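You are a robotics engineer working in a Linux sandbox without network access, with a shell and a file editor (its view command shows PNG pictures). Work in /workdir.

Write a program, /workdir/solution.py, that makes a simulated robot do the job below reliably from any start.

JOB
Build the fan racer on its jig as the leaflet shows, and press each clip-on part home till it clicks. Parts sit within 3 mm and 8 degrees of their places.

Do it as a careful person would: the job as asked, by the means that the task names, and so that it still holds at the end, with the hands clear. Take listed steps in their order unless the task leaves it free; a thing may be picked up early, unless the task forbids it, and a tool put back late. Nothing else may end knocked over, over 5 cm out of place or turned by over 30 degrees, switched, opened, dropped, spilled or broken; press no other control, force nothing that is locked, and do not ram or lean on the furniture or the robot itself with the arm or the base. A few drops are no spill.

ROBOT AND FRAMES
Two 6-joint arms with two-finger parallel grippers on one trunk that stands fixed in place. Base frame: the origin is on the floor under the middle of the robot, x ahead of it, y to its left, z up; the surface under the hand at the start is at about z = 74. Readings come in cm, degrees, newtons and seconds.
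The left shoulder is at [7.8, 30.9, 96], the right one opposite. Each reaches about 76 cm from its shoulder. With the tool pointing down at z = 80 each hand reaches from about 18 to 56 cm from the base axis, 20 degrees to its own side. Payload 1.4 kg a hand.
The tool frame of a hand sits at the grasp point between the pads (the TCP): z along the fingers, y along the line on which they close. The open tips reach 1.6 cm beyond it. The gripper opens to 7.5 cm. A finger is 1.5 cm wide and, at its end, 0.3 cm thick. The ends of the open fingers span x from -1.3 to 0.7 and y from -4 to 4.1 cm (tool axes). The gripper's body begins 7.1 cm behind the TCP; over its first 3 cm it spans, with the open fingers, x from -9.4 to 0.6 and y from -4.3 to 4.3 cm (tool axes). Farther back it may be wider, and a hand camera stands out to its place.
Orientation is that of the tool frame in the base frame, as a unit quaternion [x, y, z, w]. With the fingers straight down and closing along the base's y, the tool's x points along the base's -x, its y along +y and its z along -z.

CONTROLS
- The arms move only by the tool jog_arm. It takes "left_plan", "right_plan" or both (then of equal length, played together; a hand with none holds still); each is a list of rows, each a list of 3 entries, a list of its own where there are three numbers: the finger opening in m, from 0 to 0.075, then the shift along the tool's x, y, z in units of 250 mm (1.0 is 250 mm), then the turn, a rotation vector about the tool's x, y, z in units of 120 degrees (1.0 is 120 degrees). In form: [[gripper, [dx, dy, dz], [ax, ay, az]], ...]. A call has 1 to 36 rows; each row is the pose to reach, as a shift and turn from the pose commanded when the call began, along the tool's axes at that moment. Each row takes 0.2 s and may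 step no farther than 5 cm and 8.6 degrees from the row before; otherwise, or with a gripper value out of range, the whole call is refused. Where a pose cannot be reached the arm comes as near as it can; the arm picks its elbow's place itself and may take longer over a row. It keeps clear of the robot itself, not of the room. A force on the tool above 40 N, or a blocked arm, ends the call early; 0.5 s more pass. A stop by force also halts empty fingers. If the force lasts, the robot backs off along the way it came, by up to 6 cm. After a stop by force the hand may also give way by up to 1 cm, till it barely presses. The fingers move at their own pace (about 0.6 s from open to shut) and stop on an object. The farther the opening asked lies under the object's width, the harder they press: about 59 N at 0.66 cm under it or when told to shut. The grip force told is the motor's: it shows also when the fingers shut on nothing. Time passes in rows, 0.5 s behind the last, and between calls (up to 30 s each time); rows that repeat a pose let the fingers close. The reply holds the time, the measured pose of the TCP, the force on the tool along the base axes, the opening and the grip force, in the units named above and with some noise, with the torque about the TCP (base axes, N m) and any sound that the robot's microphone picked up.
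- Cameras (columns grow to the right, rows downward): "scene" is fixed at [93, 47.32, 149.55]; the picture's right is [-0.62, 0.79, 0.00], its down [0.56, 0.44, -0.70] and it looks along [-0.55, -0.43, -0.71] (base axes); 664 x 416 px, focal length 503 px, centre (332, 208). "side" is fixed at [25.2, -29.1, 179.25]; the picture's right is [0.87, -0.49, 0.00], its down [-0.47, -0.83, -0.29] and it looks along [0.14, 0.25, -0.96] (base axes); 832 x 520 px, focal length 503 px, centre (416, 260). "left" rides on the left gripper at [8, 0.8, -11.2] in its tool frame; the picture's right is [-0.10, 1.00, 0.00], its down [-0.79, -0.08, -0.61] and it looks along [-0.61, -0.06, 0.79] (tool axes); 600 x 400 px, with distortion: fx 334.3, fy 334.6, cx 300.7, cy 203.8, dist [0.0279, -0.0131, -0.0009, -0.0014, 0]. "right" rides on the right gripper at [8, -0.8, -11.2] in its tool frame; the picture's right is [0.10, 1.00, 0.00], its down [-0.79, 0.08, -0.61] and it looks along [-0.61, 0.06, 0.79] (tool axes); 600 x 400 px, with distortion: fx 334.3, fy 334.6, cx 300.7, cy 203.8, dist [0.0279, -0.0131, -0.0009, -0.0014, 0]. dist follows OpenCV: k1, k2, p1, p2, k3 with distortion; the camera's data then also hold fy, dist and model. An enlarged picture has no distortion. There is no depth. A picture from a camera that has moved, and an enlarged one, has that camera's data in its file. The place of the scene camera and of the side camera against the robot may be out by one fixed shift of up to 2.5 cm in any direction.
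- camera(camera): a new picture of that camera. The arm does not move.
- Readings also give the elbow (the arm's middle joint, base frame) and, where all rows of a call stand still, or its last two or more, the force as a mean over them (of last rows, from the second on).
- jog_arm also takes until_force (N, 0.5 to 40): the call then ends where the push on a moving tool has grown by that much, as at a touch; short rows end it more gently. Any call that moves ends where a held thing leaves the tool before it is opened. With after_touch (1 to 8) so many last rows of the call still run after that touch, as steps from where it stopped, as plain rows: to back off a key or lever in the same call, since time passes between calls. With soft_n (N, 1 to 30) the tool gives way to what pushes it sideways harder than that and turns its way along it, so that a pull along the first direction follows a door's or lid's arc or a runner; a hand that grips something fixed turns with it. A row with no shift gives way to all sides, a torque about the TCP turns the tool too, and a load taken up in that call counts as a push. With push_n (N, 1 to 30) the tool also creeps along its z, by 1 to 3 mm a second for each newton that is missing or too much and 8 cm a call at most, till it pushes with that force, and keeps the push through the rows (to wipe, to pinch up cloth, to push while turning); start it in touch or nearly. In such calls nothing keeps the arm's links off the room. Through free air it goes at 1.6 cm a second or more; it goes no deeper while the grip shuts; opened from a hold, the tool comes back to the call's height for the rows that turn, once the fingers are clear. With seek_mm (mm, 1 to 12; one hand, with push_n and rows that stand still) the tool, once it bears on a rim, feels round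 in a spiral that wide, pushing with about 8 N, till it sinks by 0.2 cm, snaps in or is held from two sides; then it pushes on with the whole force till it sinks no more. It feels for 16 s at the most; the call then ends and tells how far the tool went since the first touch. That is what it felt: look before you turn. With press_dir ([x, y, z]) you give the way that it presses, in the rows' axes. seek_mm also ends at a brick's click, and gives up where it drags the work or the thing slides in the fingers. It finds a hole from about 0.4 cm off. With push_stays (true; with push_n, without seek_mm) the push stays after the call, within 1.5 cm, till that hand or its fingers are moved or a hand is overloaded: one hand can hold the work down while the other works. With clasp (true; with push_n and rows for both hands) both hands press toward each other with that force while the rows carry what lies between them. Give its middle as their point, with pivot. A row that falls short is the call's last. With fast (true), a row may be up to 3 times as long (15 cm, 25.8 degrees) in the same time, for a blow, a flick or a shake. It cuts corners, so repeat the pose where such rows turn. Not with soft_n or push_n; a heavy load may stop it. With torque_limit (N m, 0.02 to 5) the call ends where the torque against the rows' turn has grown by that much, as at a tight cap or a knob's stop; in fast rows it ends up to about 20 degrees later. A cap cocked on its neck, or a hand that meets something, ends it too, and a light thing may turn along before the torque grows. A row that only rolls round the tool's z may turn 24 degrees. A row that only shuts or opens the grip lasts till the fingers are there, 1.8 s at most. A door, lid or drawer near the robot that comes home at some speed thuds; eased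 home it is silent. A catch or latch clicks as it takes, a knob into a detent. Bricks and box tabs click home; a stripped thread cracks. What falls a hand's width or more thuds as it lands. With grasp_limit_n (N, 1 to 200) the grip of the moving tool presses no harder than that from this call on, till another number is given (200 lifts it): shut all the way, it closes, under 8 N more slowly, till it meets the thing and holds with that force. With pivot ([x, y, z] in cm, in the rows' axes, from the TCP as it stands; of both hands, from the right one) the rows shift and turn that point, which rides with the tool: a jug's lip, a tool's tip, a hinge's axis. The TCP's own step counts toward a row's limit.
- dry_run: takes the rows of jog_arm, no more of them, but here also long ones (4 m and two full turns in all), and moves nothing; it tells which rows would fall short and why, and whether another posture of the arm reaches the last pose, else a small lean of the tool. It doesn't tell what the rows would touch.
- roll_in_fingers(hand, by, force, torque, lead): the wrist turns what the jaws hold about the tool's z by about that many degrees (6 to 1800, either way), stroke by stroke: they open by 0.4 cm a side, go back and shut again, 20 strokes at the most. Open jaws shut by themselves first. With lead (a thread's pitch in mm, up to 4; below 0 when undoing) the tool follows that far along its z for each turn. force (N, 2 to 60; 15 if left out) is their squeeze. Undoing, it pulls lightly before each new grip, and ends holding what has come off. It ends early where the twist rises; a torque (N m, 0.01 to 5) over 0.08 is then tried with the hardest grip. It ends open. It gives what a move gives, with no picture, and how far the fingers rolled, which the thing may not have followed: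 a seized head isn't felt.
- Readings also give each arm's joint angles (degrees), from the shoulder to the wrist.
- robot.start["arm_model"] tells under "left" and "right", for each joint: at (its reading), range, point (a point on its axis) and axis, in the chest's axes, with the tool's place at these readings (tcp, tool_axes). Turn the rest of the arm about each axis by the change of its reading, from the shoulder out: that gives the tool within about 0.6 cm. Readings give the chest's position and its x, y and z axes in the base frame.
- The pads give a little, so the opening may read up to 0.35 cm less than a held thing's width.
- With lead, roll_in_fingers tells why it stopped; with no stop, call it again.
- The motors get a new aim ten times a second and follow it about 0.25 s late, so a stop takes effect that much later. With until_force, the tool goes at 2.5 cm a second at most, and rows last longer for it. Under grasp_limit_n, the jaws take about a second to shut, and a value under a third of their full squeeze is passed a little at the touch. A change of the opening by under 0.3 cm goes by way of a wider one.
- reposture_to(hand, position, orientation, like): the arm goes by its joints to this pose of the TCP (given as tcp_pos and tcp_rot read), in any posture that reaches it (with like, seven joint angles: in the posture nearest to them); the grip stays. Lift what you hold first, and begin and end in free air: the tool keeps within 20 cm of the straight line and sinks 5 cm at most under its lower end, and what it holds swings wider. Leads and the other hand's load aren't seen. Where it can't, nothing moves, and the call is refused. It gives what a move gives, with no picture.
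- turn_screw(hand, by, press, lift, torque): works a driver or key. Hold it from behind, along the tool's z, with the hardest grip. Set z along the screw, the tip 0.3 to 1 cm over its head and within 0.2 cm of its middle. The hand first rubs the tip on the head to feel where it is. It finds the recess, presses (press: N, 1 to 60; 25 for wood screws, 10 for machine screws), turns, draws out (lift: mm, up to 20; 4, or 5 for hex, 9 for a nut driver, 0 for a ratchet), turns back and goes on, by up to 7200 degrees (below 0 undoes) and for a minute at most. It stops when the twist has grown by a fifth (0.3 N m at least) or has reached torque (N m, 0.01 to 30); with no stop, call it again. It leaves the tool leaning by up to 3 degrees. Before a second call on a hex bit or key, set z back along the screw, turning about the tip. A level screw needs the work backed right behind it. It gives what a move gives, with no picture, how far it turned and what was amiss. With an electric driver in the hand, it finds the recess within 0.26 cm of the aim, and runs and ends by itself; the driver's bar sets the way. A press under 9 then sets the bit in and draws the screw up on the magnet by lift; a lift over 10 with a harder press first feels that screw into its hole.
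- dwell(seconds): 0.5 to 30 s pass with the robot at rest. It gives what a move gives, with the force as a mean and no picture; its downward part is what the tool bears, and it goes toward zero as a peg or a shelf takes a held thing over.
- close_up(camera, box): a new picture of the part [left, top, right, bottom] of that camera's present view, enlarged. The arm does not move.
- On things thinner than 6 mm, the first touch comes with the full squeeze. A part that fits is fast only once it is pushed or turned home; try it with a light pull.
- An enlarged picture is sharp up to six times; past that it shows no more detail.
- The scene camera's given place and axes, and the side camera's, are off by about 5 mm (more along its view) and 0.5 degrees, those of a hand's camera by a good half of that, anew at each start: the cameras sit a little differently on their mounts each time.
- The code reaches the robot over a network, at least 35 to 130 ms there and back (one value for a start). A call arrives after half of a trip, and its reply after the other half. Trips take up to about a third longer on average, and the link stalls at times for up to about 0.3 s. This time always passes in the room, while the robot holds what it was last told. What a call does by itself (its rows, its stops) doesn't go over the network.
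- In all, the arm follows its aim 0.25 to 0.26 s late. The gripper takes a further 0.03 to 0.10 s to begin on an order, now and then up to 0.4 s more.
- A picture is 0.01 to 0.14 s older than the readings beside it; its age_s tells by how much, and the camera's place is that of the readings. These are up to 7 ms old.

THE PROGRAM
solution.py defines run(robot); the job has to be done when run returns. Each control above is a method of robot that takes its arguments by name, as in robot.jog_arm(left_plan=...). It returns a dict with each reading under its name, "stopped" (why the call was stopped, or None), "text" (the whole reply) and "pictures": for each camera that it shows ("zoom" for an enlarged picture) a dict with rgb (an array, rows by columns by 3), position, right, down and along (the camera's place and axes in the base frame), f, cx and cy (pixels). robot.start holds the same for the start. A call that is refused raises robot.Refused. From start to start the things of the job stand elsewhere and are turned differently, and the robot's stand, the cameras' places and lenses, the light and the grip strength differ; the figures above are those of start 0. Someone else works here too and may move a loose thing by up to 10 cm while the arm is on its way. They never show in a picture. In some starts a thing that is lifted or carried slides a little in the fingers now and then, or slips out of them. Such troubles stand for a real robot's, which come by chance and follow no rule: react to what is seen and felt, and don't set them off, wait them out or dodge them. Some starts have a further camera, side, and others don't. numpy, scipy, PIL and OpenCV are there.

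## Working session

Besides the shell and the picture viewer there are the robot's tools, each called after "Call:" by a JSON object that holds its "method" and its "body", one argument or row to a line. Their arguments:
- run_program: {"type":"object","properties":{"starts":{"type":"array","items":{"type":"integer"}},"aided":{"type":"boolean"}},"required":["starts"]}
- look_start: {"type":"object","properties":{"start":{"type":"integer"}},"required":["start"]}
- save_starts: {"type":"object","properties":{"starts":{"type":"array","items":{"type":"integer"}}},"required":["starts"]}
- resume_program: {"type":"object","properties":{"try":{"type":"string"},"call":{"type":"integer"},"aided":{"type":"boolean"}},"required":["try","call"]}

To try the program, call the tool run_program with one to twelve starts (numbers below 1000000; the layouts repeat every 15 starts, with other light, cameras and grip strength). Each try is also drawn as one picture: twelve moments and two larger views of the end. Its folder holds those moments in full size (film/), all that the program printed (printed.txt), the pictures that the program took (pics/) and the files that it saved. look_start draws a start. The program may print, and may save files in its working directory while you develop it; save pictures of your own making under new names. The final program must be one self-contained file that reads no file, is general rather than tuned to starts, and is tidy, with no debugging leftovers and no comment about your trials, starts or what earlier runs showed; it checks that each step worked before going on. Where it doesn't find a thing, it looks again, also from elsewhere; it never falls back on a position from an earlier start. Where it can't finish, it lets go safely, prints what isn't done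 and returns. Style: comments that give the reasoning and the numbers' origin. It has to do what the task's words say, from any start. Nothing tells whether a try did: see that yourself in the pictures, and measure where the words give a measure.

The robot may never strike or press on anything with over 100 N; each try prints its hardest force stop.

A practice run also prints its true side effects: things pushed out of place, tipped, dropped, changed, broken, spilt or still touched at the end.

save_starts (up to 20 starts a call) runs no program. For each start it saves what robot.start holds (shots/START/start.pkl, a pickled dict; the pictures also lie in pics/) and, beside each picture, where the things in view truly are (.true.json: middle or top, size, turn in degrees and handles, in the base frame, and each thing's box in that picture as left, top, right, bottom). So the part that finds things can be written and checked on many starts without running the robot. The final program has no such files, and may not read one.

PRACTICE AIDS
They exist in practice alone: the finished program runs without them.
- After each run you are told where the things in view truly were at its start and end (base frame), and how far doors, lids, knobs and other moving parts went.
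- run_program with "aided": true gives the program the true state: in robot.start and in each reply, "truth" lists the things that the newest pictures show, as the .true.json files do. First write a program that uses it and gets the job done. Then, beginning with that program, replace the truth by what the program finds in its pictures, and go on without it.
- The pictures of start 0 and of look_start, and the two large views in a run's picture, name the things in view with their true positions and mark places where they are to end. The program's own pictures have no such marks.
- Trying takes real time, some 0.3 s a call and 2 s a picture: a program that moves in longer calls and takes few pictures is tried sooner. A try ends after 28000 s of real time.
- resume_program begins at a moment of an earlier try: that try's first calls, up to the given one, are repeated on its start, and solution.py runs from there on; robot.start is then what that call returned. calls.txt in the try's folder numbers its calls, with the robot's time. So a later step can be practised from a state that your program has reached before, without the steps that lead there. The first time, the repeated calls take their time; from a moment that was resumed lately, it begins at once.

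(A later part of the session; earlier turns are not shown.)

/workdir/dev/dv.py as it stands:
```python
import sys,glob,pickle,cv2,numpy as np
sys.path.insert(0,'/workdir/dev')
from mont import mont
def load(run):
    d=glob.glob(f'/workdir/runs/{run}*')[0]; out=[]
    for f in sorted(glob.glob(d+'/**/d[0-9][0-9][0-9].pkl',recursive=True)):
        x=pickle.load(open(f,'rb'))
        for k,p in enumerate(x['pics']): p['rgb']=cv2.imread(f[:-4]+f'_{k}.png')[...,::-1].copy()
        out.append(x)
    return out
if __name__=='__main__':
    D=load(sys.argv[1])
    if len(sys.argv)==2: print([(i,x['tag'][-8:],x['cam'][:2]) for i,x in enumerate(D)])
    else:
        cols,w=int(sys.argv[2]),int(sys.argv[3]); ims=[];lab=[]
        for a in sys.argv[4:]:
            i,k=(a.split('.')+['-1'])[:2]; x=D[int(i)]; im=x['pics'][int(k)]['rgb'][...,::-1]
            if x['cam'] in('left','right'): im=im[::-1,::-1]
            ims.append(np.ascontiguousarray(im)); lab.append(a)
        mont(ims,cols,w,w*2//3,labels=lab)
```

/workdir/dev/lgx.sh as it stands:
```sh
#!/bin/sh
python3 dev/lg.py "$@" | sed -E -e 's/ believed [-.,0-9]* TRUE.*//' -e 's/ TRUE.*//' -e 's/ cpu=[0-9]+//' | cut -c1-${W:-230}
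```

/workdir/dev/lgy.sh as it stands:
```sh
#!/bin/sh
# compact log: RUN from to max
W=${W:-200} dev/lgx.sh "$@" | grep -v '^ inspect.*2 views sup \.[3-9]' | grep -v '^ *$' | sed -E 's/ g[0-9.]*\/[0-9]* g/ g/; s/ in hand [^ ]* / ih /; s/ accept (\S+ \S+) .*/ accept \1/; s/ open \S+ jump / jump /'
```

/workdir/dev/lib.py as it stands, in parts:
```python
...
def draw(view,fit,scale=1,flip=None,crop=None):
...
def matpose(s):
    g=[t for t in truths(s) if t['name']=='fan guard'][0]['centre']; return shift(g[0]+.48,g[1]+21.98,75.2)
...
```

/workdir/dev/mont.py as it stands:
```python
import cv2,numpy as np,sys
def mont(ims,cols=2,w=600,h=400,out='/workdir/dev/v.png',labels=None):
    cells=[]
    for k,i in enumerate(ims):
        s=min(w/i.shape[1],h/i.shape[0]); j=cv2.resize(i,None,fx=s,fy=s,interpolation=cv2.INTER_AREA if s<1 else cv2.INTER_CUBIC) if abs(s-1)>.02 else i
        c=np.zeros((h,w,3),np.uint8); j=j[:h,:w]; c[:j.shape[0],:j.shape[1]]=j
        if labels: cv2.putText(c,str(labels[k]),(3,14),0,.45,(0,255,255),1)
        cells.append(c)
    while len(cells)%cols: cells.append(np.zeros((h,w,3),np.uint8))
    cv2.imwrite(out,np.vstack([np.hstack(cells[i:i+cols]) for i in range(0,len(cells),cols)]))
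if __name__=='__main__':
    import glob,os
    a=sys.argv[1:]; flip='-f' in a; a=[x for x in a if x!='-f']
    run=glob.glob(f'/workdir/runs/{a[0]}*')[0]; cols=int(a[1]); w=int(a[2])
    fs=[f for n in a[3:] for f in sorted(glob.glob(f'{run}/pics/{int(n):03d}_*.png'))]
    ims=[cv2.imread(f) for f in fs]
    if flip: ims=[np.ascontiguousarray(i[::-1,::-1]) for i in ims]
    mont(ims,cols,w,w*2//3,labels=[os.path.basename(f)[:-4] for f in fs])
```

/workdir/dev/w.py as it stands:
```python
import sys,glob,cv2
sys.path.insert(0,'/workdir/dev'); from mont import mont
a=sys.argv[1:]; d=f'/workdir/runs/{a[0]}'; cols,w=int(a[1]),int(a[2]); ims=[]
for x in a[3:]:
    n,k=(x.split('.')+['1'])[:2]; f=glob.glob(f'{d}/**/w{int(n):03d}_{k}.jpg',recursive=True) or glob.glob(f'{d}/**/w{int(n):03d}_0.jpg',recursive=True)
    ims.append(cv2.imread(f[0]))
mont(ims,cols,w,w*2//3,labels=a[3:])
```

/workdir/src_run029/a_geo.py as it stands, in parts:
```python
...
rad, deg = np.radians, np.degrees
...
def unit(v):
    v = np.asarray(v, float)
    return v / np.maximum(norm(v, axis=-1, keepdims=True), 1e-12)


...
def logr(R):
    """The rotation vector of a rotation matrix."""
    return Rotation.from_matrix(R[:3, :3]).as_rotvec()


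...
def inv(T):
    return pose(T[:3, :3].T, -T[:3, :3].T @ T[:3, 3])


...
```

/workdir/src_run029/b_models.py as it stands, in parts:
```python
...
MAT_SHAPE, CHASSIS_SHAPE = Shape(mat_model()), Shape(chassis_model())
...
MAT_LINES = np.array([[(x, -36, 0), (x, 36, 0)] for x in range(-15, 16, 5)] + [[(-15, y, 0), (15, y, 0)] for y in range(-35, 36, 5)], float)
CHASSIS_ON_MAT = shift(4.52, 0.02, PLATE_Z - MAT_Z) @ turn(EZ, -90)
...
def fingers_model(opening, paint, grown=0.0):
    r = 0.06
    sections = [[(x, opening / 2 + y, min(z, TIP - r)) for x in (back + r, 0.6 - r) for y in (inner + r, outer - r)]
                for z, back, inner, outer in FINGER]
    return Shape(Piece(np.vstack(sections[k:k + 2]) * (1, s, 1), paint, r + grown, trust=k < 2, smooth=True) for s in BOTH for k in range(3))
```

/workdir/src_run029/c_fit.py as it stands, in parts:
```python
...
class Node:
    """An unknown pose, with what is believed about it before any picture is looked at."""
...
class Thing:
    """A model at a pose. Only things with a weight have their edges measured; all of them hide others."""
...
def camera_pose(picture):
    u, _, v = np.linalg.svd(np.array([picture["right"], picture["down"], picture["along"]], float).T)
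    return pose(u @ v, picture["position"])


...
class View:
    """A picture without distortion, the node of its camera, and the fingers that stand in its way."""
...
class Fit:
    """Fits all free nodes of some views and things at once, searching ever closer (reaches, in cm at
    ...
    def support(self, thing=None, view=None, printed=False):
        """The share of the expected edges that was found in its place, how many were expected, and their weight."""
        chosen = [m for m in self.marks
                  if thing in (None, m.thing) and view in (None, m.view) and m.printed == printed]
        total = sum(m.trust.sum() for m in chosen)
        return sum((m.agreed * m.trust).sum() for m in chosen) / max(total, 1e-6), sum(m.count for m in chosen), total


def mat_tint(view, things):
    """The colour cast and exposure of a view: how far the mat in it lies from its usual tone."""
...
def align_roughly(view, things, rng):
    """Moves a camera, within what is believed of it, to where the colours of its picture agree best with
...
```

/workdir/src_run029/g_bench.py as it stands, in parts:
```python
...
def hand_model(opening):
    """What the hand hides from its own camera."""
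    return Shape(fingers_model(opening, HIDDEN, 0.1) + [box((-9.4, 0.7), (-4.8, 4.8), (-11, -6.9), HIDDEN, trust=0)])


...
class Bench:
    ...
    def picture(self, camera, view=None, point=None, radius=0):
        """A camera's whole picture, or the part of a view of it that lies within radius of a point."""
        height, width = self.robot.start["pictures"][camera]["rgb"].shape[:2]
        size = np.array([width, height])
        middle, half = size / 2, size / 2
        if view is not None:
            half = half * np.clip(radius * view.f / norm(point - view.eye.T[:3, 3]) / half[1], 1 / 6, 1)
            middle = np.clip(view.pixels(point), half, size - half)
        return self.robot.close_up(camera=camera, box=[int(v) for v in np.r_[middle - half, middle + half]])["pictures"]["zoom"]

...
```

```bash
cd /workdir && cat > dev/t50.py <<'E'
exec(open('dev/lib.py').read())
# finger calibration replay
def calpics(run):
    fs=sorted(glob.glob(f'runs/{run}/pics/*_zoom.json'))[:4]; out=[]
    for x in fs:
        d=json.load(open(x)); d['rgb']=cv2.imread(x[:-4]+'png')[...,::-1].copy(); out.append(d)
    return out
def nominal(sg): return camera_pose(dict(position=(8,.8*sg,-11.2),right=unit((-.1*sg,1,0)),down=unit((-.79,-.08*sg,-.61)),along=unit((-.61,-.06*sg,.79))))
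if __name__=='__main__':
  ims=[]
  for run in sys.argv[1:]:
    s=int(run.split('start')[1]); M=matpose(s); fixed=[Thing(MAT_SHAPE,M,lines=MAT_LINES),Thing(CHASSIS_SHAPE,M@CHASSIS_ON_MAT)]
    for k,d in enumerate(calpics(run)):
        sg=-1 if k<2 else 1; e=nominal(sg)
        v=View(d,Node(camera_pose(d),1.2,4),np.zeros(3),(hand_model(7.5),inv(e))); v.tint=mat_tint(v,fixed)
        align_roughly(v,fixed,rng); v.tint=mat_tint(v,fixed); Fit([v],fixed,(1.2,.7,.4,.2,.12)); v.eye=Node(v.eye.T); v.hand=None
        fingers=Thing(fingers_model(7.49,BLACK),Node(v.eye.T@inv(e),.25,.3))
        fit=Fit([v],fixed+[fingers],(.6,.35,.2,.1,.06),spacing=4)
        print(run,k,round(fit.support(fingers)[0],2),(inv(v.eye.T@inv(e))@fingers.node.T)[:3,3].round(2),deg(logr(inv(v.eye.T@inv(e))@fingers.node.T)).round(2))
        if len(ims)<4: ims.append(draw(v,fit,1.5,flip=True))
  mont(ims,2,900,600)
E
python3 dev/t50.py 029_start38 029_start39 029_start33 029_start34 029_start43 029_start30 029_start35 029_start36 029_start40 029_start41 029_start42 029_start44
```

```text
029_start38 0 0.51 [-0.31  0.47  0.38] [ 0.18 -0.3   0.  ]
029_start38 1 0.5 [-0.31  0.46  0.36] [ 0.18 -0.26 -0.  ]
029_start38 2 0.36 [-0.41  0.28  0.18] [-0.05  0.07 -0.09]
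029_start38 3 0.53 [-0.42  0.29  0.14] [-0.09 -0.02 -0.09]
029_start39 0 0.45 [-0.06 -0.16  0.11] [ 0.39 -0.07 -0.17]
029_start39 1 0.44 [-0.06 -0.16  0.09] [ 0.3  -0.07 -0.14]
029_start39 2 0.42 [-0.13  0.03  0.15] [-0.19 -0.03  0.1 ]
029_start39 3 0.52 [-0.14  0.03  0.16] [-0.15 -0.02 -0.02]
029_start33 0 0.58 [-0.26  0.43  0.34] [ 0.25 -0.1  -0.11]
029_start33 1 0.59 [-0.25  0.43  0.34] [ 0.3  -0.05 -0.05]
029_start33 2 0.56 [ 0.19 -0.31 -0.11] [-0.05  0.06 -0.03]
029_start33 3 0.49 [ 0.18 -0.31 -0.12] [-0.07 -0.   -0.06]
029_start34 0 0.57 [ 0.   -0.   -0.38] [ 0.33  0.04 -0.31]
029_start34 1 0.64 [ 0.    0.   -0.37] [ 0.32  0.04 -0.26]
029_start34 2 0.51 [-0.16 -0.15  0.4 ] [-0.26 -0.19  0.13]
029_start34 3 0.56 [-0.16 -0.15  0.39] [-0.26 -0.22  0.13]
029_start43 0 0.59 [-0.39  0.12  0.21] [-0.07  0.09  0.09]
029_start43 1 0.57 [-0.39  0.11  0.17] [-0.03  0.08  0.07]
029_start43 2 0.56 [ 0.08  0.13 -0.28] [-0.1   0.05  0.05]
029_start43 3 0.56 [ 0.07  0.11 -0.28] [-0.14  0.02 -0.03]
029_start30 0 0.62 [ 0.16  0.14 -0.29] [-0.01 -0.11 -0.01]
029_start30 1 0.56 [ 0.17  0.14 -0.31] [ 0.03 -0.11  0.04]
029_start30 2 0.45 [-0.18  0.06 -0.19] [-0.06  0.14 -0.05]
029_start30 3 0.6 [-0.19  0.06 -0.21] [-0.1   0.14 -0.1 ]
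029_start35 0 0.57 [ 0.24 -0.04 -0.21] [ 0.12 -0.14 -0.02]
029_start35 1 0.61 [ 0.25 -0.04 -0.23] [ 0.14 -0.12 -0.04]
029_start35 2 0.51 [ 0.37 -0.26  0.02] [ 0.02  0.18 -0.05]
029_start35 3 0.57 [ 0.37 -0.25 -0.01] [0.02 0.13 0.1 ]
029_start36 0 0.59 [ 0.09 -0.07 -0.28] [ 0.12 -0.01  0.03]
029_start36 1 0.62 [ 0.09 -0.07 -0.29] [ 0.17 -0.06  0.04]
029_start36 2 0.6 [ 0.11  0.16 -0.27] [-0.33 -0.08  0.15]
029_start36 3 0.59 [ 0.11  0.15 -0.26] [-0.3  -0.05  0.06]
029_start40 0 0.53 [ 0.28 -0.05 -0.12] [-0.04 -0.13  0.06]
029_start40 1 0.61 [ 0.28 -0.05 -0.12] [-0.05 -0.15  0.07]
029_start40 2 0.65 [ 0.16 -0.26 -0.62] [-0.13 -0.    0.04]
029_start40 3 0.59 [ 0.15 -0.26 -0.62] [-0.13 -0.02 -0.02]
029_start41 0 0.59 [-0.5  -0.14  0.4 ] [ 0.14 -0.1  -0.04]
029_start41 1 0.6 [-0.49 -0.13  0.39] [ 0.17 -0.1   0.03]
029_start41 2 0.49 [-0.18  0.04 -0.17] [-0.11 -0.    0.09]
029_start41 3 0.53 [-0.19  0.04 -0.19] [-0.19 -0.05 -0.01]
029_start42 0 0.53 [ 0.31  0.22 -0.16] [ 0.03 -0.07  0.07]
029_start42 1 0.58 [ 0.31  0.22 -0.16] [ 0.04 -0.06  0.09]
029_start42 2 0.48 [-0.1   0.32 -0.32] [ 0.05  0.06 -0.16]
029_start42 3 0.51 [-0.11  0.33 -0.33] [-0.02  0.02 -0.14]
029_start44 0 0.58 [-0.24  0.14  0.43] [ 0.1  -0.25 -0.04]
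029_start44 1 0.54 [-0.24  0.14  0.44] [ 0.13 -0.23  0.03]
029_start44 2 0.54 [-0.07 -0.11  0.23] [-0.23 -0.06  0.13]
029_start44 3 0.56 [-0.07 -0.11  0.22] [-0.24 -0.05  0.05]
```

View /workdir/dev/v.png

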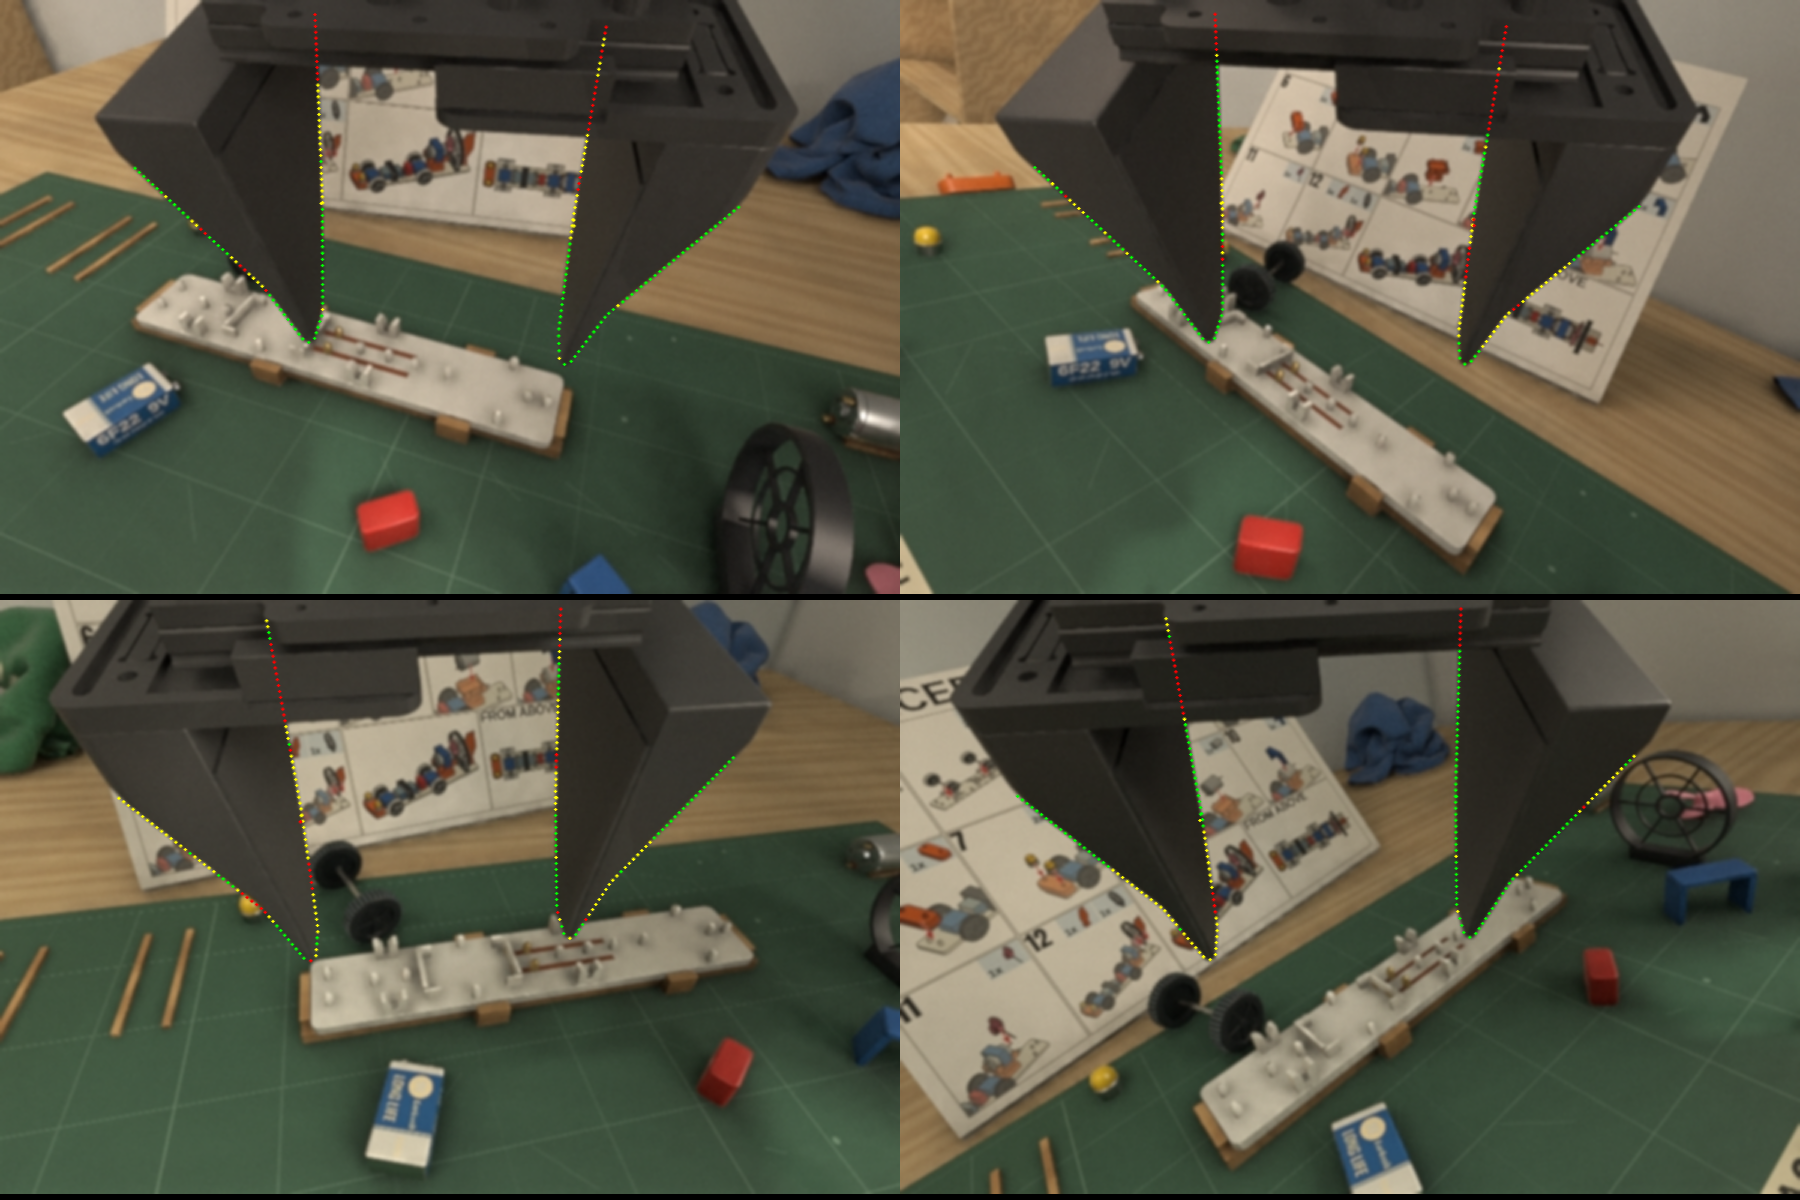

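```bash
cd /workdir && for s in 30 33 39 40 41 42 44; do echo == $s; W=330 dev/lgy.sh 029_start$s 12 14 14 | grep -v "^STEP\|gauge\|aside\|take right cost 1[01]"; done
```

```text
== 30
 take right cost 4.8 w 4.20/6.5 weak 1.4 tilt 34 [.64 .13 1] [.58 .09 1] g4.14/57 off .14 sup .44 ih -.03,-.01,.06 171
 in (.04,.06) F0:-.05,.06,.60 <snap> F3:-.09,.04,.01 HOME 174
 jump -.04,.04,-.02 end .54 accept .10 .8
 jump -.16,.02,.20 set down at [ -8. -14.   0.] tilt 0 sup .69 -.2,.1,.1° -.17,-.10,0 188
 take right cost 7.4 w 5.50/7.5 weak 2.0 tilt 40 [.61 .08 1] [.61 .08 1] g5.4/55 off .14 sup .50 ih .03,.04,-.02 191
== 33
 in (-.03,.03) F0:.02,.05,.38 HOME 192
 jump .04,-.03,.06 end .70 accept .16 .4
 touch clamp right .7 at [.1 0.  3. ] z [-.1  .5 -.9] -.05,.04,.11 <snap> F3:-.05,-.17,-.12 195
 take right cost 12.6 w 1.18/3.5 weak 1.4 tilt 18 [.68 .04 0] [.72 .05 0] g1.12/50 off .14 sup .45 ih -.03,.08,.13 206
 jump .08,.03,.13 set down at [ -8. -20.   0.] tilt 0 sup .69 -.0,-.2,.5° .04,.06,-.04 208
== 39
 take right cost 3.6 w 4.20/6.5 weak 1.4 tilt 18 [.57 .03 0] [.53 .03 1] g4.12/56 off .13 sup .56 ih .06,.01,.01 194
 in (.03,.07) F0:.02,-.08,.17 HOME 197
 jump .05,.05,.15 end .67 accept .15 .5
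 touch clamp right .2 at [0. 0. 3.] z [-.2  .1 -1. ] -.07,.12,-.03 <snap> F3:.01,-.06,-.17 200
 jump .08,.08,.20 set down at [-8. -8.  0.] tilt 0 sup .73 .2,-.3,.0° -.04,.12,.01 213
== 40
 take left cost 11.0 w 1.80/4.1 weak 2.6 tilt 42 [.87 .06 1] [.76 .06 1] g1.68/60 off .14 sup .66 ih .03,.39,-.71 178
 in (.04,.03) F0:-.05,0,.45 HOME 181
 jump 0,.01,.06 end .81 accept .15 .7
 touch clamp left .6 at [-.1  0.   3. ] z [ .1  .5 -.9] <snap> .19,.03,.05 184
 take right cost 12.0 w 1.18/3.5 weak 1.4 tilt 6 [.64 .07 0] [.77 .06 0] g1.08/59 off .18 sup .70 ih .01,.32,.28 195
 jump -.03,.02,.14 set down at [ -8. -17.   0.] tilt 0 sup .81 .1,-.3,-.0° -.22,-.09,.03 197
== 41
 take right cost 8.2 w 1.80/4.1 weak 1.6 tilt 47 [.78 .03 1] [.76 .08 1] g1.72/59 off .13 sup .68 ih -.04,.13,.32 176
 in (-.03,-.06) F0:-.02,-.03,.36 HOME 179
 jump 0,0,.02 end .75 accept .23 1.3
 touch clamp right .5 at [ 0. -0.  3.] z [-.1  .5 -.9] -.05,.11,.07 <snap> F3:.11,-.06,-.15 182
 take right cost 12.0 w 1.18/3.5 weak 1.4 tilt 18 [.65 .07 0] [.74 .09 0] g1.12/60 off .05 sup .62 ih .02,.07,.02 193
 jump .13,.03,.13 set down at [ -8. -20.   0.] tilt 0 sup .69 .1,.5,-.1° -.11,0,.03 195
== 42
 take right cost 5.0 w 4.20/6.5 weak 1.4 tilt 24 [.71 .08 1] [.69 .08 1] g4.13/55 off .15 sup .62 ih -.02,.01,.04 164
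 in (.06,.05) F0:.04,-.02,.40 HOME 167
 jump -.01,0,.01 end .63 accept .12 .3
 touch clamp right .4 at [0.  .1 3. ] z [-.1  .2 -1. ] -.04,.03,.03 <snap> F3:.05,-.12,-.13 170
   (way short by 2.1)
== 44
 take right cost 4.3 w 4.20/6.5 weak 1.1 tilt 24 [.75 .01 0] [.66 .03 0] g4.11/52 off .05 sup .56 ih -.07,.01,-.03 164
 in (-.04,-.01) <snap, pop> F0:0,-.05,.07 HOME 167
 jump .04,0,.04 end .48 accept .04 .3
 touch pylon left 7.4 at [-1.8  1.7  4. ] z [ .6  .6 -.5] -.01,-.04,-.02 <snap> F3:.13,-.21,-.25 170
 jump 0,.02,-.03 set down at [-8. -9.  0.] tilt 0 sup .65 -.1,.2,1.5° -.20,-.02,.03 183
```

```bash
cd /workdir && python3 dev/w.py 029_start43 3 600 222.0 223.0 224.0 225.0 226.1 229.1 234.1 241.1 253.1; awk '$2>1290 && $2<1345' runs/029_start43/calls.txt | tr '\n' ';' | sed 's/jog_arm/j/g; s/close_up/c/g'; grep -o "<[a-z, ]* jog_arm t=1[23][0-9.]*>" runs/029_start43/log.txt
```

```text
1009 1290.8 s j;1010 1290.8 s c;1011 1291.0 s c;1012 1293.5 s j;1013 1295.0 s j;1014 1296.6 s j;1015 1298.2 s j;1016 1299.7 s j;1017 1301.3 s j;1018 1302.9 s j;1019 1302.9 s c;1020 1303.2 s c;1021 1306.0 s j;1022 1307.1 s j;1023 1308.7 s j;1024 1310.3 s j;1025 1311.8 s j;1026 1313.4 s j;1027 1314.9 s j;1028 1316.7 s j;1029 1316.7 s c;1030 1316.9 s c;1031 1319.6 s j;1032 1320.6 s j;1033 1321.5 s j;1034 1322.5 s j;1035 1323.5 s j;1036 1325.0 s j;1037 1326.2 s j;1038 1326.2 s c;1039 1326.4 s c;1040 1329.2 s j;1041 1330.3 s j;1042 1331.9 s j;1043 1333.4 s j;1044 1335.0 s j;1045 1336.5 s j;1046 1338.1 s j;1047 1339.7 s j;1048 1339.7 s c;1049 1339.9 s c;1050 1342.5 s j;1051 1344.0 s j;<pop jog_arm t=1260.8>
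<pop jog_arm t=1321.5>
```

View /workdir/dev/v.png

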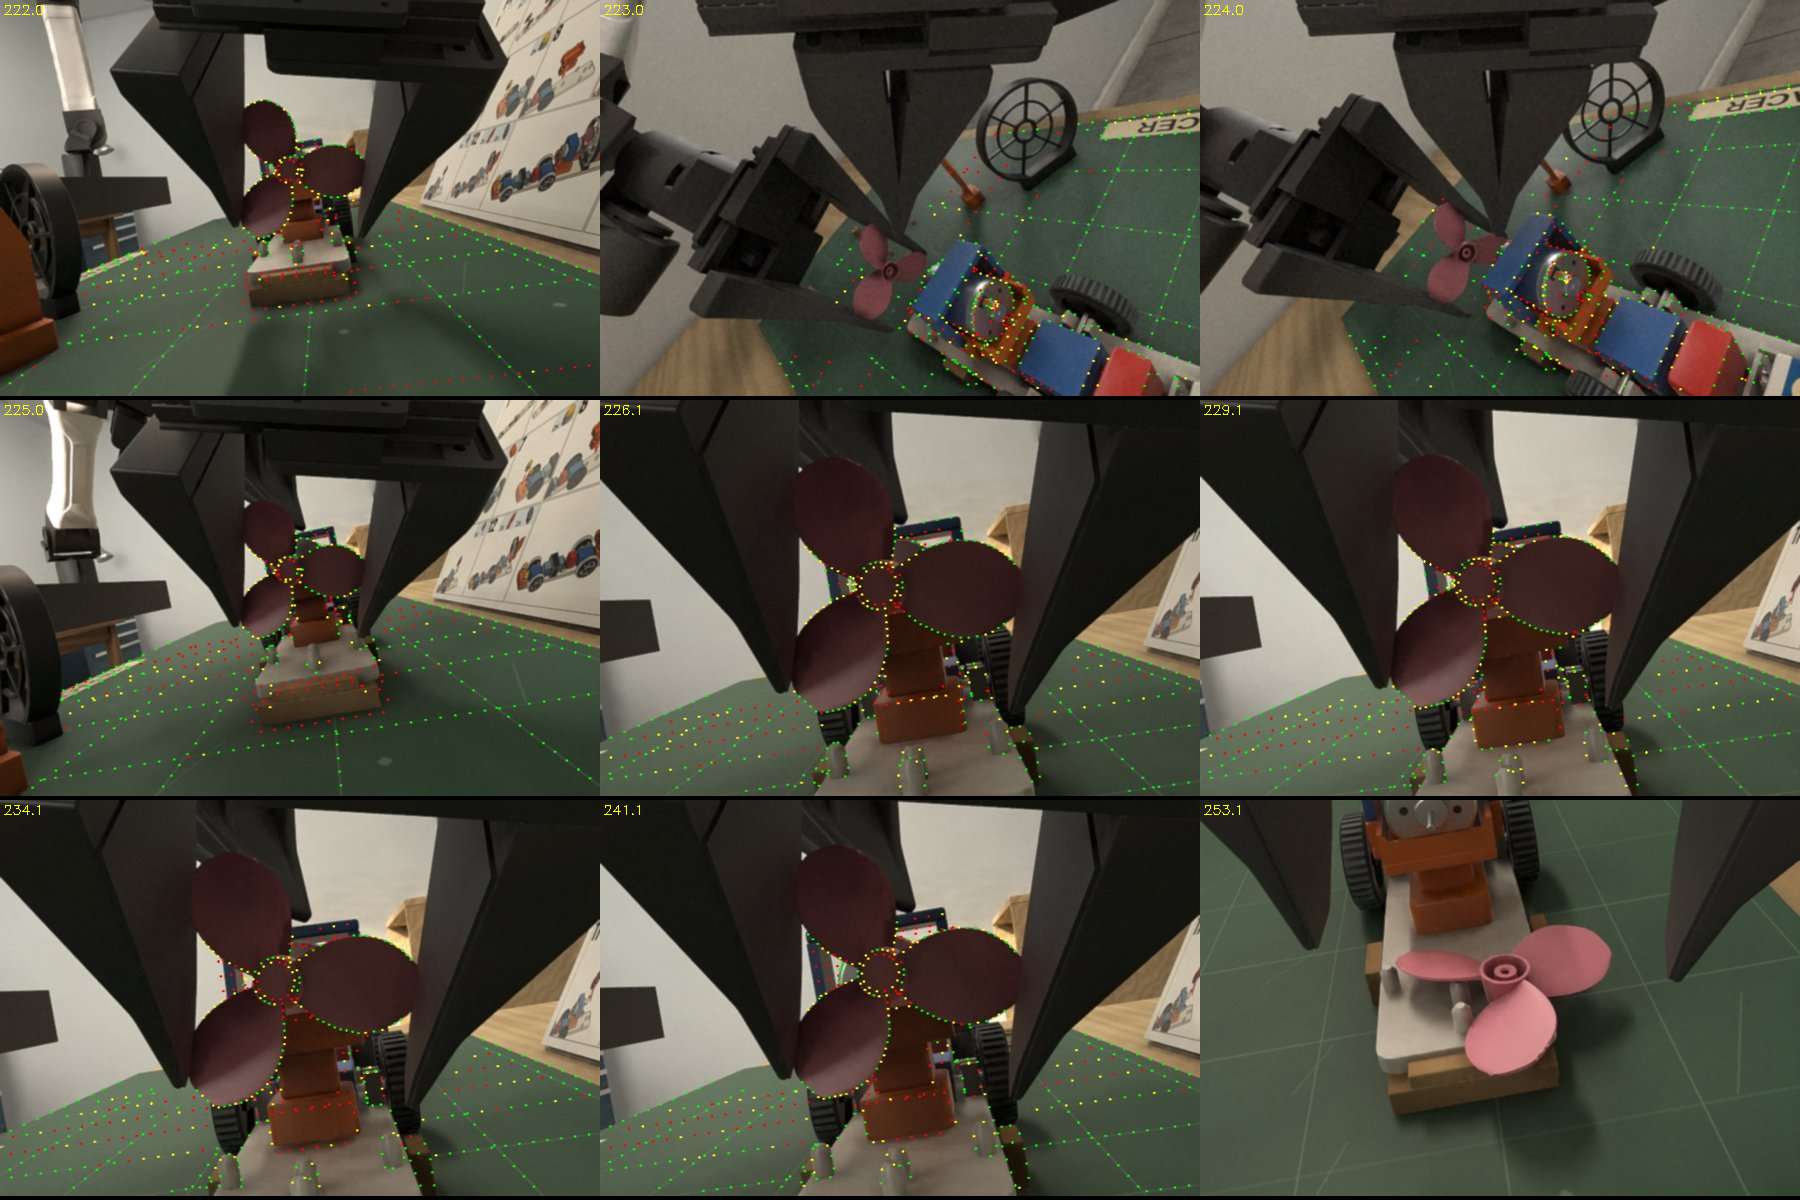

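```bash
cd /workdir && for s in 30 33 39 40 41 42 44; do echo == $s; W=330 dev/lgy.sh 029_start$s 13 14 30 | sed -n '/w 5.50/,$p' | grep -v "^STEP"; done; awk '$2>1240 && $2<1275' runs/029_start43/calls.txt | tr '\n' ';' | sed 's/jog_arm/j/g; s/close_up/c/g'
```

```text
== 30
 take right cost 7.4 w 5.50/7.5 weak 2.0 tilt 40 [.61 .08 1] [.61 .08 1] g5.4/55 off .14 sup .50 ih .03,.04,-.02 191
 h.29 touch clamp left 2.1 at [-.1 -0.   3. ] z [ .6  .2 -.8] -.14,.32,.23 -.26,.13,-.37 <pop> -.38,0,-.78 holds [-4.4  2.1 13.7] 194
 in (.02,0) F0:.09,-.03,.37 <snap> F3:.14,.10,.24 HOME 196
 jump .01,.06,-.02 helper -.40,.08,-.78 [-2.3  1.1 13.7] end .46 accept .09 2.7
 touch jumper right .5 at [-.1 -0.   2. ] z [-.1  .5 -.9] .06,-.05,.01 F3:-.02,-.13,-.21 F6:-.02,-.18,-.40 199
 touch pylon left 10.1 at [-1.5  1.6  4. ] z [ .8  .4 -.5] <snap> -.23,.31,-.31 201
 take right cost 28.7 w 3.28/5.0 weak 11.4 tilt 20   (astray) [-41.31  45.09  81.68  61.08  15.92  44.89] [-44.09  47.83  81.41  56.87  16.21  45.21]
   (unlocked 0/0 0/0 doubt .9) 204
 [.77 .46 6]   (unlocked 0/0 0/0 doubt .9) 205
 [.79 .28 6] g3.17/56 off .09   (unlocked 0/0 0/0 doubt .9) 206
 sup .64 ih .09,-.08,-.04 206
   (way short by 5.7)
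 jump 0,0,-.01 set down at [-9.  0.  0.] tilt 0 sup .72 -.2,-.2,-5.0° -.03,.25,.01 208
 take right cost 4.1 w .20/2.5 weak 1.0 tilt 24 [.66 .13 6] [.61 .13 6] g.14/36 off .12 sup .66 ih .20,.01,.01 211
 in (-.02,.04) <snap> F0:.02,0,-.02 HOME 214
 jump .23,.22,.41 end .54 accept .06 .9
== 33
 take right cost 7.7 w 5.50/7.5 weak 2.0 tilt 40 [.64 .02 0] [.61 .02 0] g5.38/51 off .12 sup .47 ih .03,-.07,.08 211
 touch clamp left 2.7 at [-.1  0.   3. ] z [ .5  .5 -.6] -.01,.02,-.01 -.16,.02,-.33 <pop> .13,.30,.28 holds [ .4 -1.  -.1] 214
 in (-.04,.40) (-.07,.25) (-.24,0) (-.06,.22) F0:-.04,.14,.22 <snap> F3:-.05,.18,.04 HOME 219
 jump .01,.02,-.03 helper -.02,.11,-.04 [.3 .6 .5] end .59 accept .08 1.2
 touch pylon left 7.4 at [-2.1  1.7  4. ] z [ .5  .5 -.6] .01,-.01,.01 <snap> F3:.03,-.15,-.17 222
 take right cost 7.8 w 3.28/5.6 weak 2.8 tilt 30 [.74 .06 2] [.73 .02 1] g3.2/49 off .48 sup .08 ih .68,.58,.13 227
 SLID .14 -2.0,-2.6,-.2° .63,.28,-.05 228
 in (-.01,-.43) (.19,-.45) (.06,-.41) (.08,-.40) F0:.02,-.09,.73 <snap> F3:.02,-.25,.18 HOME 234
 jump .02,.02,.03 end .69 accept .18 1.5
== 39
 take right cost 7.7 w 5.50/7.5 weak 2.0 tilt 44 [.63 .02 1] [.61 .01 1] g5.42/56 off .22 sup .53 ih .07,-.25,-.10 216
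 touch clamp left 2.1 at [-.1  0.   3. ] z [ .6  .3 -.8] .16,.20,.28 <pop> -.02,.10,-.29 .34,.21,.16 holds [0.  .1 .2] 219
 in (-.22,-.13) (-.42,-.23) (-.11,0) (-.07,0) <snap> F0:.03,-.04,.45 HOME 224
 jump -.12,.09,.12 helper .18,.17,-.02 [-.9  .6  .6] end .52 accept .24 2.7
 touch pylon right 7.8 at [-1.6 -1.8  4. ] z [ 0.  0. -1.] .13,-.28,-.08 F3:.21,-.29,-.40 <pop> F6:.41,-.49,-1.53 227
 touch clamp right .2 at [0. 0. 3.] z [-.2  .1 -1. ] .12,-.22,-.07 F3:.11,-.30,-.12 F6:.16,-.38,-.25 229
 touch propeller right 1.6 at [0.  .3 1. ] z [-.5  .1 -.9] touch clamp left 2.1 at [.1 0.  3. ] z [ .6  .2 -.8] -.01,.02,-.02 -.10,-.06,-.23 -.20,-.19,-.50 holds [ 1.2 -.1 13.2] 231
 .31,-.04,-.05 <snap> F3:.14,-.14,.04 F6:-.03,-.22,.09 helper -.26,-.23,-.59 [ .4 -.2 12.7] 233
 touch pylon right 7.8 at [-1.6 -1.8  4. ] z [ 0.  0. -1.] .11,-.19,.18 <snap> F4:.22,-.26,-.14 235
 take right cost 3.5 w .20/2.5 weak 1.0 tilt 12 [.61 .04 1] [.67 .03 1] g.13/59 off .30 sup .15 ih .24,.30,-.19 240
 SLID .11 .7,-1.4,-.4° -.13,.43,-.09 241
 in (.02,-.24) (.03,-.31) (.06,-.40) (-.04,-.24) F0:-.03,-.42,.80 F3:.01,-.46,.88 F6:.07,-.51,.87 miss 247
 in (.12,-.23) (-.04,-.37) (.11,-.31) (-.01,-.34) F0:-.04,-.07,.16 <snap> F3:.06,-.12,.07 HOME 252
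 jump -.07,-.10,.03 end .49 accept .10 1.1
== 40
 take right cost 8.2 w 5.50/7.5 weak 2.0 tilt 39 [.59 .06 1] [.60 .06 1] g5.39/57 off .09 sup .46 ih .04,.04,.02 207
 touch clamp left 2.1 at [-.1 -0.   3. ] z [ .6  .2 -.8] .07,-.11,-.01 -.02,-.17,-.20 -.18,-.31,-.44 holds [ .7 -.2 13. ] 210
 in (.04,-.09) (-.04,-.23) (-.03,-.03) F0:.39,-.07,.77 <snap> F3:.12,.08,.22 HOME 214
 jump -.04,-.11,.01 helper -.16,-.32,-.46 [-.2 -.5 13.4] <pop> end .53 accept .04 .7
 touch pylon left 9.5 at [-1.7  1.7  4. ] z [ .8  .5 -.4] <snap> .01,.01,-.01 217
 take right cost 5.2 w .20/2.5 weak 1.1 tilt 30 [.70 .02 1] [.78 .03 1] g.14/59 off .06 sup .83 ih -.03,-.04,.06 220
 in (.05,.04) F0:-.02,-.03,.07 <snap> F3:.04,-.06,-.01 HOME 223
 jump -.13,-.04,.21 end .62 accept .06 .4
== 41
 take right cost 17.7 w 5.50/7.5 weak 2.0 tilt 36 [.63 .04 0] [.62 .03 0] g5.4/56 off .14 sup .47 ih .05,-.06,-.03 198
 h.29 touch clamp left 2.9 at [ 0. -0.  3.] z [ .6  .6 -.5] -.06,-.10,-.07 -.17,-.18,-.39 <pop> -.05,-.15,-.16 holds [-1.5  .9  .6] 201
 in (-.02,-.06) F0:-.13,0,.23 <snap, snap> F3:-.22,-.02,.05 HOME 203
 jump .01,.03,-.01 helper -.06,-.14,-.15 [-2.3  1.4  .4] end .52 accept .07 2.9
 take right cost 13.0 w .20/2.5 weak 1.0 tilt 12 [.63 .03 1] [.72 .02 1] g.12/59 off .16 sup .82 ih .09,.01,-.47 209
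 jump -.06,.17,.22 set down at [-10.  -4.   0.] tilt 0 sup .61 .1,-.1,-.2° -.28,-.01,.01 211
 take right cost 7.4 w 3.28/5.6 weak 2.7 tilt 24 [.76 .05 1] [.77 .04 1] g3.2/56 off .14 sup .67 ih .03,.54,.08 214
 in (.03,-.15) (.01,.17) (.10,-.01) (0,-.04) F0:-.01,-.08,.33 <snap> F3:0,-.17,.14 HOME 220
 jump -.03,-.04,-.04 end .68 accept .13 1.4
== 42
 take right cost 8.5 w 5.50/7.5 weak 2.0 tilt 44 [.64 .04 0] [.60 .04 1] g5.4/55 off .33 sup .52 ih .06,-.33,-.05 193
   (way short by 1.6)
 (noslid .38>.41 .13 3) touch clamp left 2.0 at [ 0.  -.1  3. ] z [ .6  .2 -.8] .10,.09,.23 -.05,-.01,-.29 -.09,-.13,-.52 holds [ .2 -.3 12.1] 196
 in (.09,-.02) F0:.37,-.07,.79 <snap> F3:.17,.13,.20 HOME 198
 jump .01,-.02,0 helper -.11,-.14,-.56 [-.5 -.8 12. ] end .58 accept .12 .8
 take right cost 3.9 w .20/2.5 weak 1.0 tilt 19 [.73 .02 1] [.68 .02 1] g.14/58 off .07 sup .64 ih -.05,-.01,.02 202
 in (.11,-.01) (.02,0) <snap> F0:-.03,.01,.10 HOME 206
 jump .01,.01,.01 end .65 accept .07 .6
== 44
 take right cost 7.7 w 5.50/7.5 weak 2.0 tilt 44 [.59 .04 1] [.60 .03 1] g5.36/53 off .21 sup .55 ih .02,-.04,-.26 186
 touch clamp left 2.3 at [.1 0.  3. ] z [ .6  .2 -.8] -.02,-.01,-.07 -.11,-.10,-.34 <pop> -.26,-.27,-.76 holds [ 1.8 -1.4 13.1] 189
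 in (-.15,-.22) (-.04,-.04) <snap> F0:.12,.01,.26 HOME 192
 jump -.13,-.01,.23 helper -.27,-.29,-.81 [ .2 -.4 13.2] end .57 accept .09 4.5
 touch pylon left 7.4 at [-1.8  1.7  4. ] z [ .6  .6 -.5] <snap> .02,-.11,-.06 195
 take right cost 3.6 w .20/2.5 weak 1.1 tilt 6 [.67 .02 0] [.68 .07 0] g.15/55 off .16 sup .70 ih -.02,-.02,.08 200
 in (-.03,.07) <snap> F0:0,.04,.07 HOME 203
 jump -.02,-.05,.23 end .49 accept .20 1.0
975 1240.4 s j;976 1244.6 s j;977 1244.7 s c;978 1244.9 s c;979 1252.5 s j;980 1252.6 s c;981 1254.4 s j;982 1254.4 s c;983 1255.5 s j;984 1257.1 s j;985 1258.6 s j;986 1259.8 s j;987 1260.8 s j;988 1262.2 s j;989 1263.8 s j;990 1263.8 s c;991 1264.0 s c;992 1266.7 s j;993 1267.9 s j;994 1269.5 s j;995 1271.0 s j;996 1272.6 s j;997 1274.2 s j;
```

```bash
cd /workdir && for s in 30 33 38 39 40 41 42 43 44; do echo == $s; W=260 dev/lgy.sh 029_start$s 0 13 300 | awk '/^STEP/{st=$2" "$3} /TR |SLID|LOST|miss [0-9]|not direct|askew|aside|pop|short by [3-9]|margin \.0[0-3]|margin 0 /{print st": "$0}' | grep -v "^13" | cut -c1-230; done
```

```text
== 30
5 jumper:  jump -.04,-.08,.04 TR arm was stopped: stopped in row 7 (right hand): the force on the tool passed its limit at 40 N (the readings are from after the stop); the commanded pose is now the measured one 85
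5 jumper:  TR arm was stopped: stopped in row 12 (right hand): the arm was blocked; the commanded pose is now the measured one 85
7 bumper:  (not direct after all) jump .34,.02,.13 set down at [-9. 26.  0.] tilt 0 sup .76 -.1,-.2,.2° .07,.14,.01 105
9 lamp:  take left cost 8.3 w 1.50/3.8 weak 3.4 tilt 0 [.57 .05 0] [.57 .04 0] TR fingers don't get to the lamp 130
9 lamp:  (noslid .34>.29 .25 1) in (-.11,.19) h.25 (-.12,.11) <pop> h.27 (-.09,.12) <snap> F0:.04,.02,.57 <snap> F3:-.10,-.05,.06 HOME 140
== 33
4 battery:  in (-.11,-.13) (-.19,-.32) (-.14,.08) (-.03,-.09) F0:.05,.28,.64 F3:-.01,.27,.65 F6:-.10,.24,.58 miss 77
4 battery:   in [ 0.   -.05] (-.09,-.16) (-.09,.04) (-.08,-.06) (-.06,.05) F0:-.04,-.13,.62 F3:-.08,-.16,.66 F6:-.18,-.18,.59 miss 82
4 battery:   in [-.1  .1] (-.10,-.01) (-.14,-.25) (-.13,-.04) (-.03,-.22) F0:-.10,.10,.58 F3:-.13,.04,.56 F6:-.19,.02,.55 miss 87
5 jumper:  askew [99, 99, 99, 99, 99, 99, 99, 99, 99, 40, 99, 99, 57]
== 38
8 lamp:  in (-.01,-.02) F0:.09,-.02,.09 <snap, pop> F3:.16,-.09,.03 HOME 110
11 motor:  in (.02,-.05) F0:.10,-.18,.67 F3:.19,-.23,.69 F6:.24,-.25,.70 miss 139
11 motor:   in [-.05  .05] (-.09,-.04) (0,.05) F0:.01,0,.76 F3:.03,-.05,.82 F6:.10,-.09,.78 miss 142
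11 motor:   in [.15 .1 ] (-.04,.07) F0:.20,0,.76 F3:.26,-.01,.80 F6:.33,-.06,.76 miss 144
11 motor:   in [-.15 -.1 ] (.03,.01) F0:-.03,-.30,.72 F3:.04,-.32,.72 F6:.12,-.40,.69 miss 146
11 motor:   in [-.1  .2] (-.03,.10) (-.01,-.01) F0:-.09,.08,.72 F3:.01,.05,.74 F6:.07,.05,.74 miss 149
11 motor:   in [-.25 -.05] (-.02,-.06) F0:-.25,-.25,.67 F3:-.20,-.27,.68 F6:-.11,-.37,.62 miss 151
11 motor:  in (.07,.08) (-.06,-.07) (-.05,-.07) F0:-.04,-.23,.80 F3:-.02,-.26,.84 F6:.03,-.28,.79 miss 161
11 motor:   in [0.   .05] (-.04,-.11) (.01,-.01) F0:-.12,-.09,.80 F3:-.08,-.13,.79 F6:-.02,-.14,.77 miss 164
11 motor:   in [.15 0.  ] (.04,.07) F0:.10,-.03,.85 F3:.12,-.08,.86 F6:.18,-.16,.78 miss 166
11 motor:   in [-.1   .15] (-.03,-.06) F0:-.17,-.07,.80 F3:-.16,-.09,.85 F6:-.11,-.12,.81 miss 168
11 motor:   in [.1 .2] (0,-.05) F0:0,-.10,.79 F3:.12,-.10,.79 F6:.22,-.10,.77 miss 170
11 motor:   in [ .2 -.2] (.02,-.16) (.06,-.25) (-.05,-.04) F0:.25,-.58,.58 F3:.28,-.60,.59 F6:.31,-.62,.53 miss 174
11 motor:  in (-.01,.05) F0:-.08,-.20,.74 F3:.01,-.30,.71 F6:.07,-.33,.67 miss 182
11 motor:   in [0.   .05] (0,-.13) (-.03,.04) F0:-.04,-.13,.73 F3:-.01,-.18,.74 F6:.08,-.17,.74 miss 185
11 motor:   in [.15 .05] (.12,-.30) (.06,-.22) (.02,-.16) (.04,-.01) F0:.16,-.22,.67 F3:.24,-.26,.69 F6:.35,-.24,.66 miss 190
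11 motor:   in [-.15  .1 ] (-.05,-.01) F0:-.14,-.13,.71 F3:-.06,-.13,.77 F6:.01,-.14,.77 miss 192
11 motor:   in [.05 .2 ] (.05,-.07) F0:.18,-.07,.72 F3:.27,-.17,.72 F6:.31,-.16,.74 miss 194
11 motor:   in [-.25  .05] (-.04,-.02) F0:-.18,-.28,.72 F3:-.13,-.30,.76 F6:-.07,-.33,.72 miss 196
12 clamp:  touch clamp right .3 at [0.  .1 3. ] z [-.1  .2 -1. ] <snap> <pop> -.23,.33,.89 226
== 39
1 wheels:  in (-.10,.01) (-.13,.06) (noslid .47>.48 .16 3) (-.06,.01) F0:.11,.02,1.10 F3:.06,-.05,1.08 F6:.08,-.17,.81 miss 42
1 wheels:   in [-.1  0. ] (noslid .50>.50 .33 6) (noslid .48>.48 .38 8) (-.05,.09) (noslid .44>.46 .45 9) (-.09,.06) SLID .44 -10.1,-.0,-.0° -.02,.19,.15 46
1 wheels:  (-.06,-.05) F0:-.11,.03,.87 F3:-.15,-.05,.85 F6:-.13,-.08,.82 miss 46
1 wheels:   in [ .05 -.15] (noslid .46>.48 .32 5) (-.01,-.11) SLID .48 -5.9,-.0,-.1° .01,.22,-.02 49
1 wheels:  (-.04,-.24) (-.05,-.29) SLID .45 -5.6,-.0,.0° 0,.15,0 51
1 wheels:  (-.07,-.37) F0:.09,-.02,.31 F3:.13,-.05,.28 F6:.15,-.12,.28 miss 51
1 wheels:   in [.05 .2 ] SLID .46 -5.4,-.0,.1° .01,.19,-.08 53
1 wheels:  (-2.08,-2.72) SLID .24 -8.7,-.0,-.2° 0,.22,-.09 54
1 wheels:  (-2.92,-3.58) SLID .27 -9.2,-.0,.0° .01,.23,-.28 55
1 wheels:  (-2.93,-3.87) SLID .35 -3.8,-.0,.2° 0,.08,-.16 56
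1 wheels:  (-7.19,-9.68) F0:-6.69,-9.07,.48 F3:-6.81,-9.17,.57 F6:-6.98,-9.37,.58 miss 56
3 keeper:  inspect keeper 6 views sup .38 margin .02 at [-17.6  36.4   .2] tilt 21 93
8 lamp:  in (noslid .26>.39 .75 29) h.26 (noslid .28>.64 .69 26) h.28 (.02,-.09) SLID .19 25.8,.1,.0° -.01,-.41,-.66 157
== 40
8 lamp:  in (noslid .31>.45 .33 16) (-.11,-.01) (0,.02) <snap, pop> F0:-.04,-.05,.10 HOME 133
9 lamp:  h.18 in (noslid .22>.24 .15 3) h.22 (noslid .22>.25 .15 5) h.22 (.13,-.05) (noslid .22>.25 .14 4) h.22 (-.08,-.01) F0:.08,-.02,.15 <snap, pop> F3:.09,-.17,.05 HOME 145
== 41
1 wheels:  take left cost 14.5 w 3.72/6.0 weak 3.8 tilt 31 [.49 .52 0] [.50 .44 0] TR fingers don't get to the wheels 36
5 jumper:  <pop> jump -.09,.05,-.05 end .65 accept .08 1.8
== 42
8 lamp:  in (.04,-.08) <snap, pop> F0:-.01,0,.06 HOME 109
10 pylon:  SLID .08 -4.3,.7,.3° 0,.12,.80 127
11 motor:  in (-.02,.01) F0:.12,-.29,.56 F3:.15,-.33,.62 F6:.22,-.36,.67 miss 144
11 motor:  in (-.03,.08) F0:.05,-.23,.57 F3:.11,-.28,.61 F6:.17,-.30,.65 miss 146
11 motor:   in [-.05  .1 ] (.03,-.05) F0:.09,-.22,.67 F3:.15,-.27,.68 F6:.22,-.28,.68 miss 148
11 motor:   in [.15 .1 ] (.11,-.10) (.11,-.12) (.02,-.08) F0:.24,-.17,.62 F3:.33,-.22,.65 F6:.36,-.26,.67 miss 152
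== 43
5 jumper:  in (0,-.09) (.09,-.06) (.10,-.06) (.02,-.13) F0:.04,-.10,.61 F3:.09,-.15,.63 F6:.05,-.09,.58 miss 87
5 jumper:   in [-.05  .05] (.12,.01) (-.03,-.12) (.14,-.08) (.01,-.07) F0:-.04,-.10,.65 F3:-.02,-.11,.70 F6:-.06,-.11,.71 miss 92
5 jumper:   in [.1 .1] (.16,-.03) (.09,-.10) (.12,-.13) (.04,-.13) F0:.16,-.10,.67 F3:.18,-.15,.72 F6:.13,-.12,.64 miss 97
5 jumper:   in [-.2   .05] (.05,-.07) F0:-.12,-.08,.65 F3:-.10,-.18,.64 F6:-.18,-.14,.66 miss 99
5 jumper:   in [0.   .25] (.20,0) (.11,-.13) (.16,-.28) (.02,-.02) F0:-.04,.29,.66 F3:.04,.18,.55 F6:.01,.16,.49 F10:-.05,.24,.54 miss 104
5 jumper:   in [.25 .05] (.07,-.01) F0:.07,.15,.67 F3:.05,.04,.66 F6:.02,.08,.67 miss 106
10 pylon:  inspect pylon 6 views sup .33 margin .01 at [ 19.7 -24.1   .5] tilt 74 162
== 44
3 keeper:  inspect keeper 6 views sup .54 margin .03 at [-17.1   2.4   .2] tilt 32 56
5 jumper:  in <snap> <pop> F0:.02,.08,.79 <snap> F3:.13,.16,.16 HOME 88
12 clamp:  in (-.04,-.01) <snap, pop> F0:0,-.05,.07 HOME 167
```

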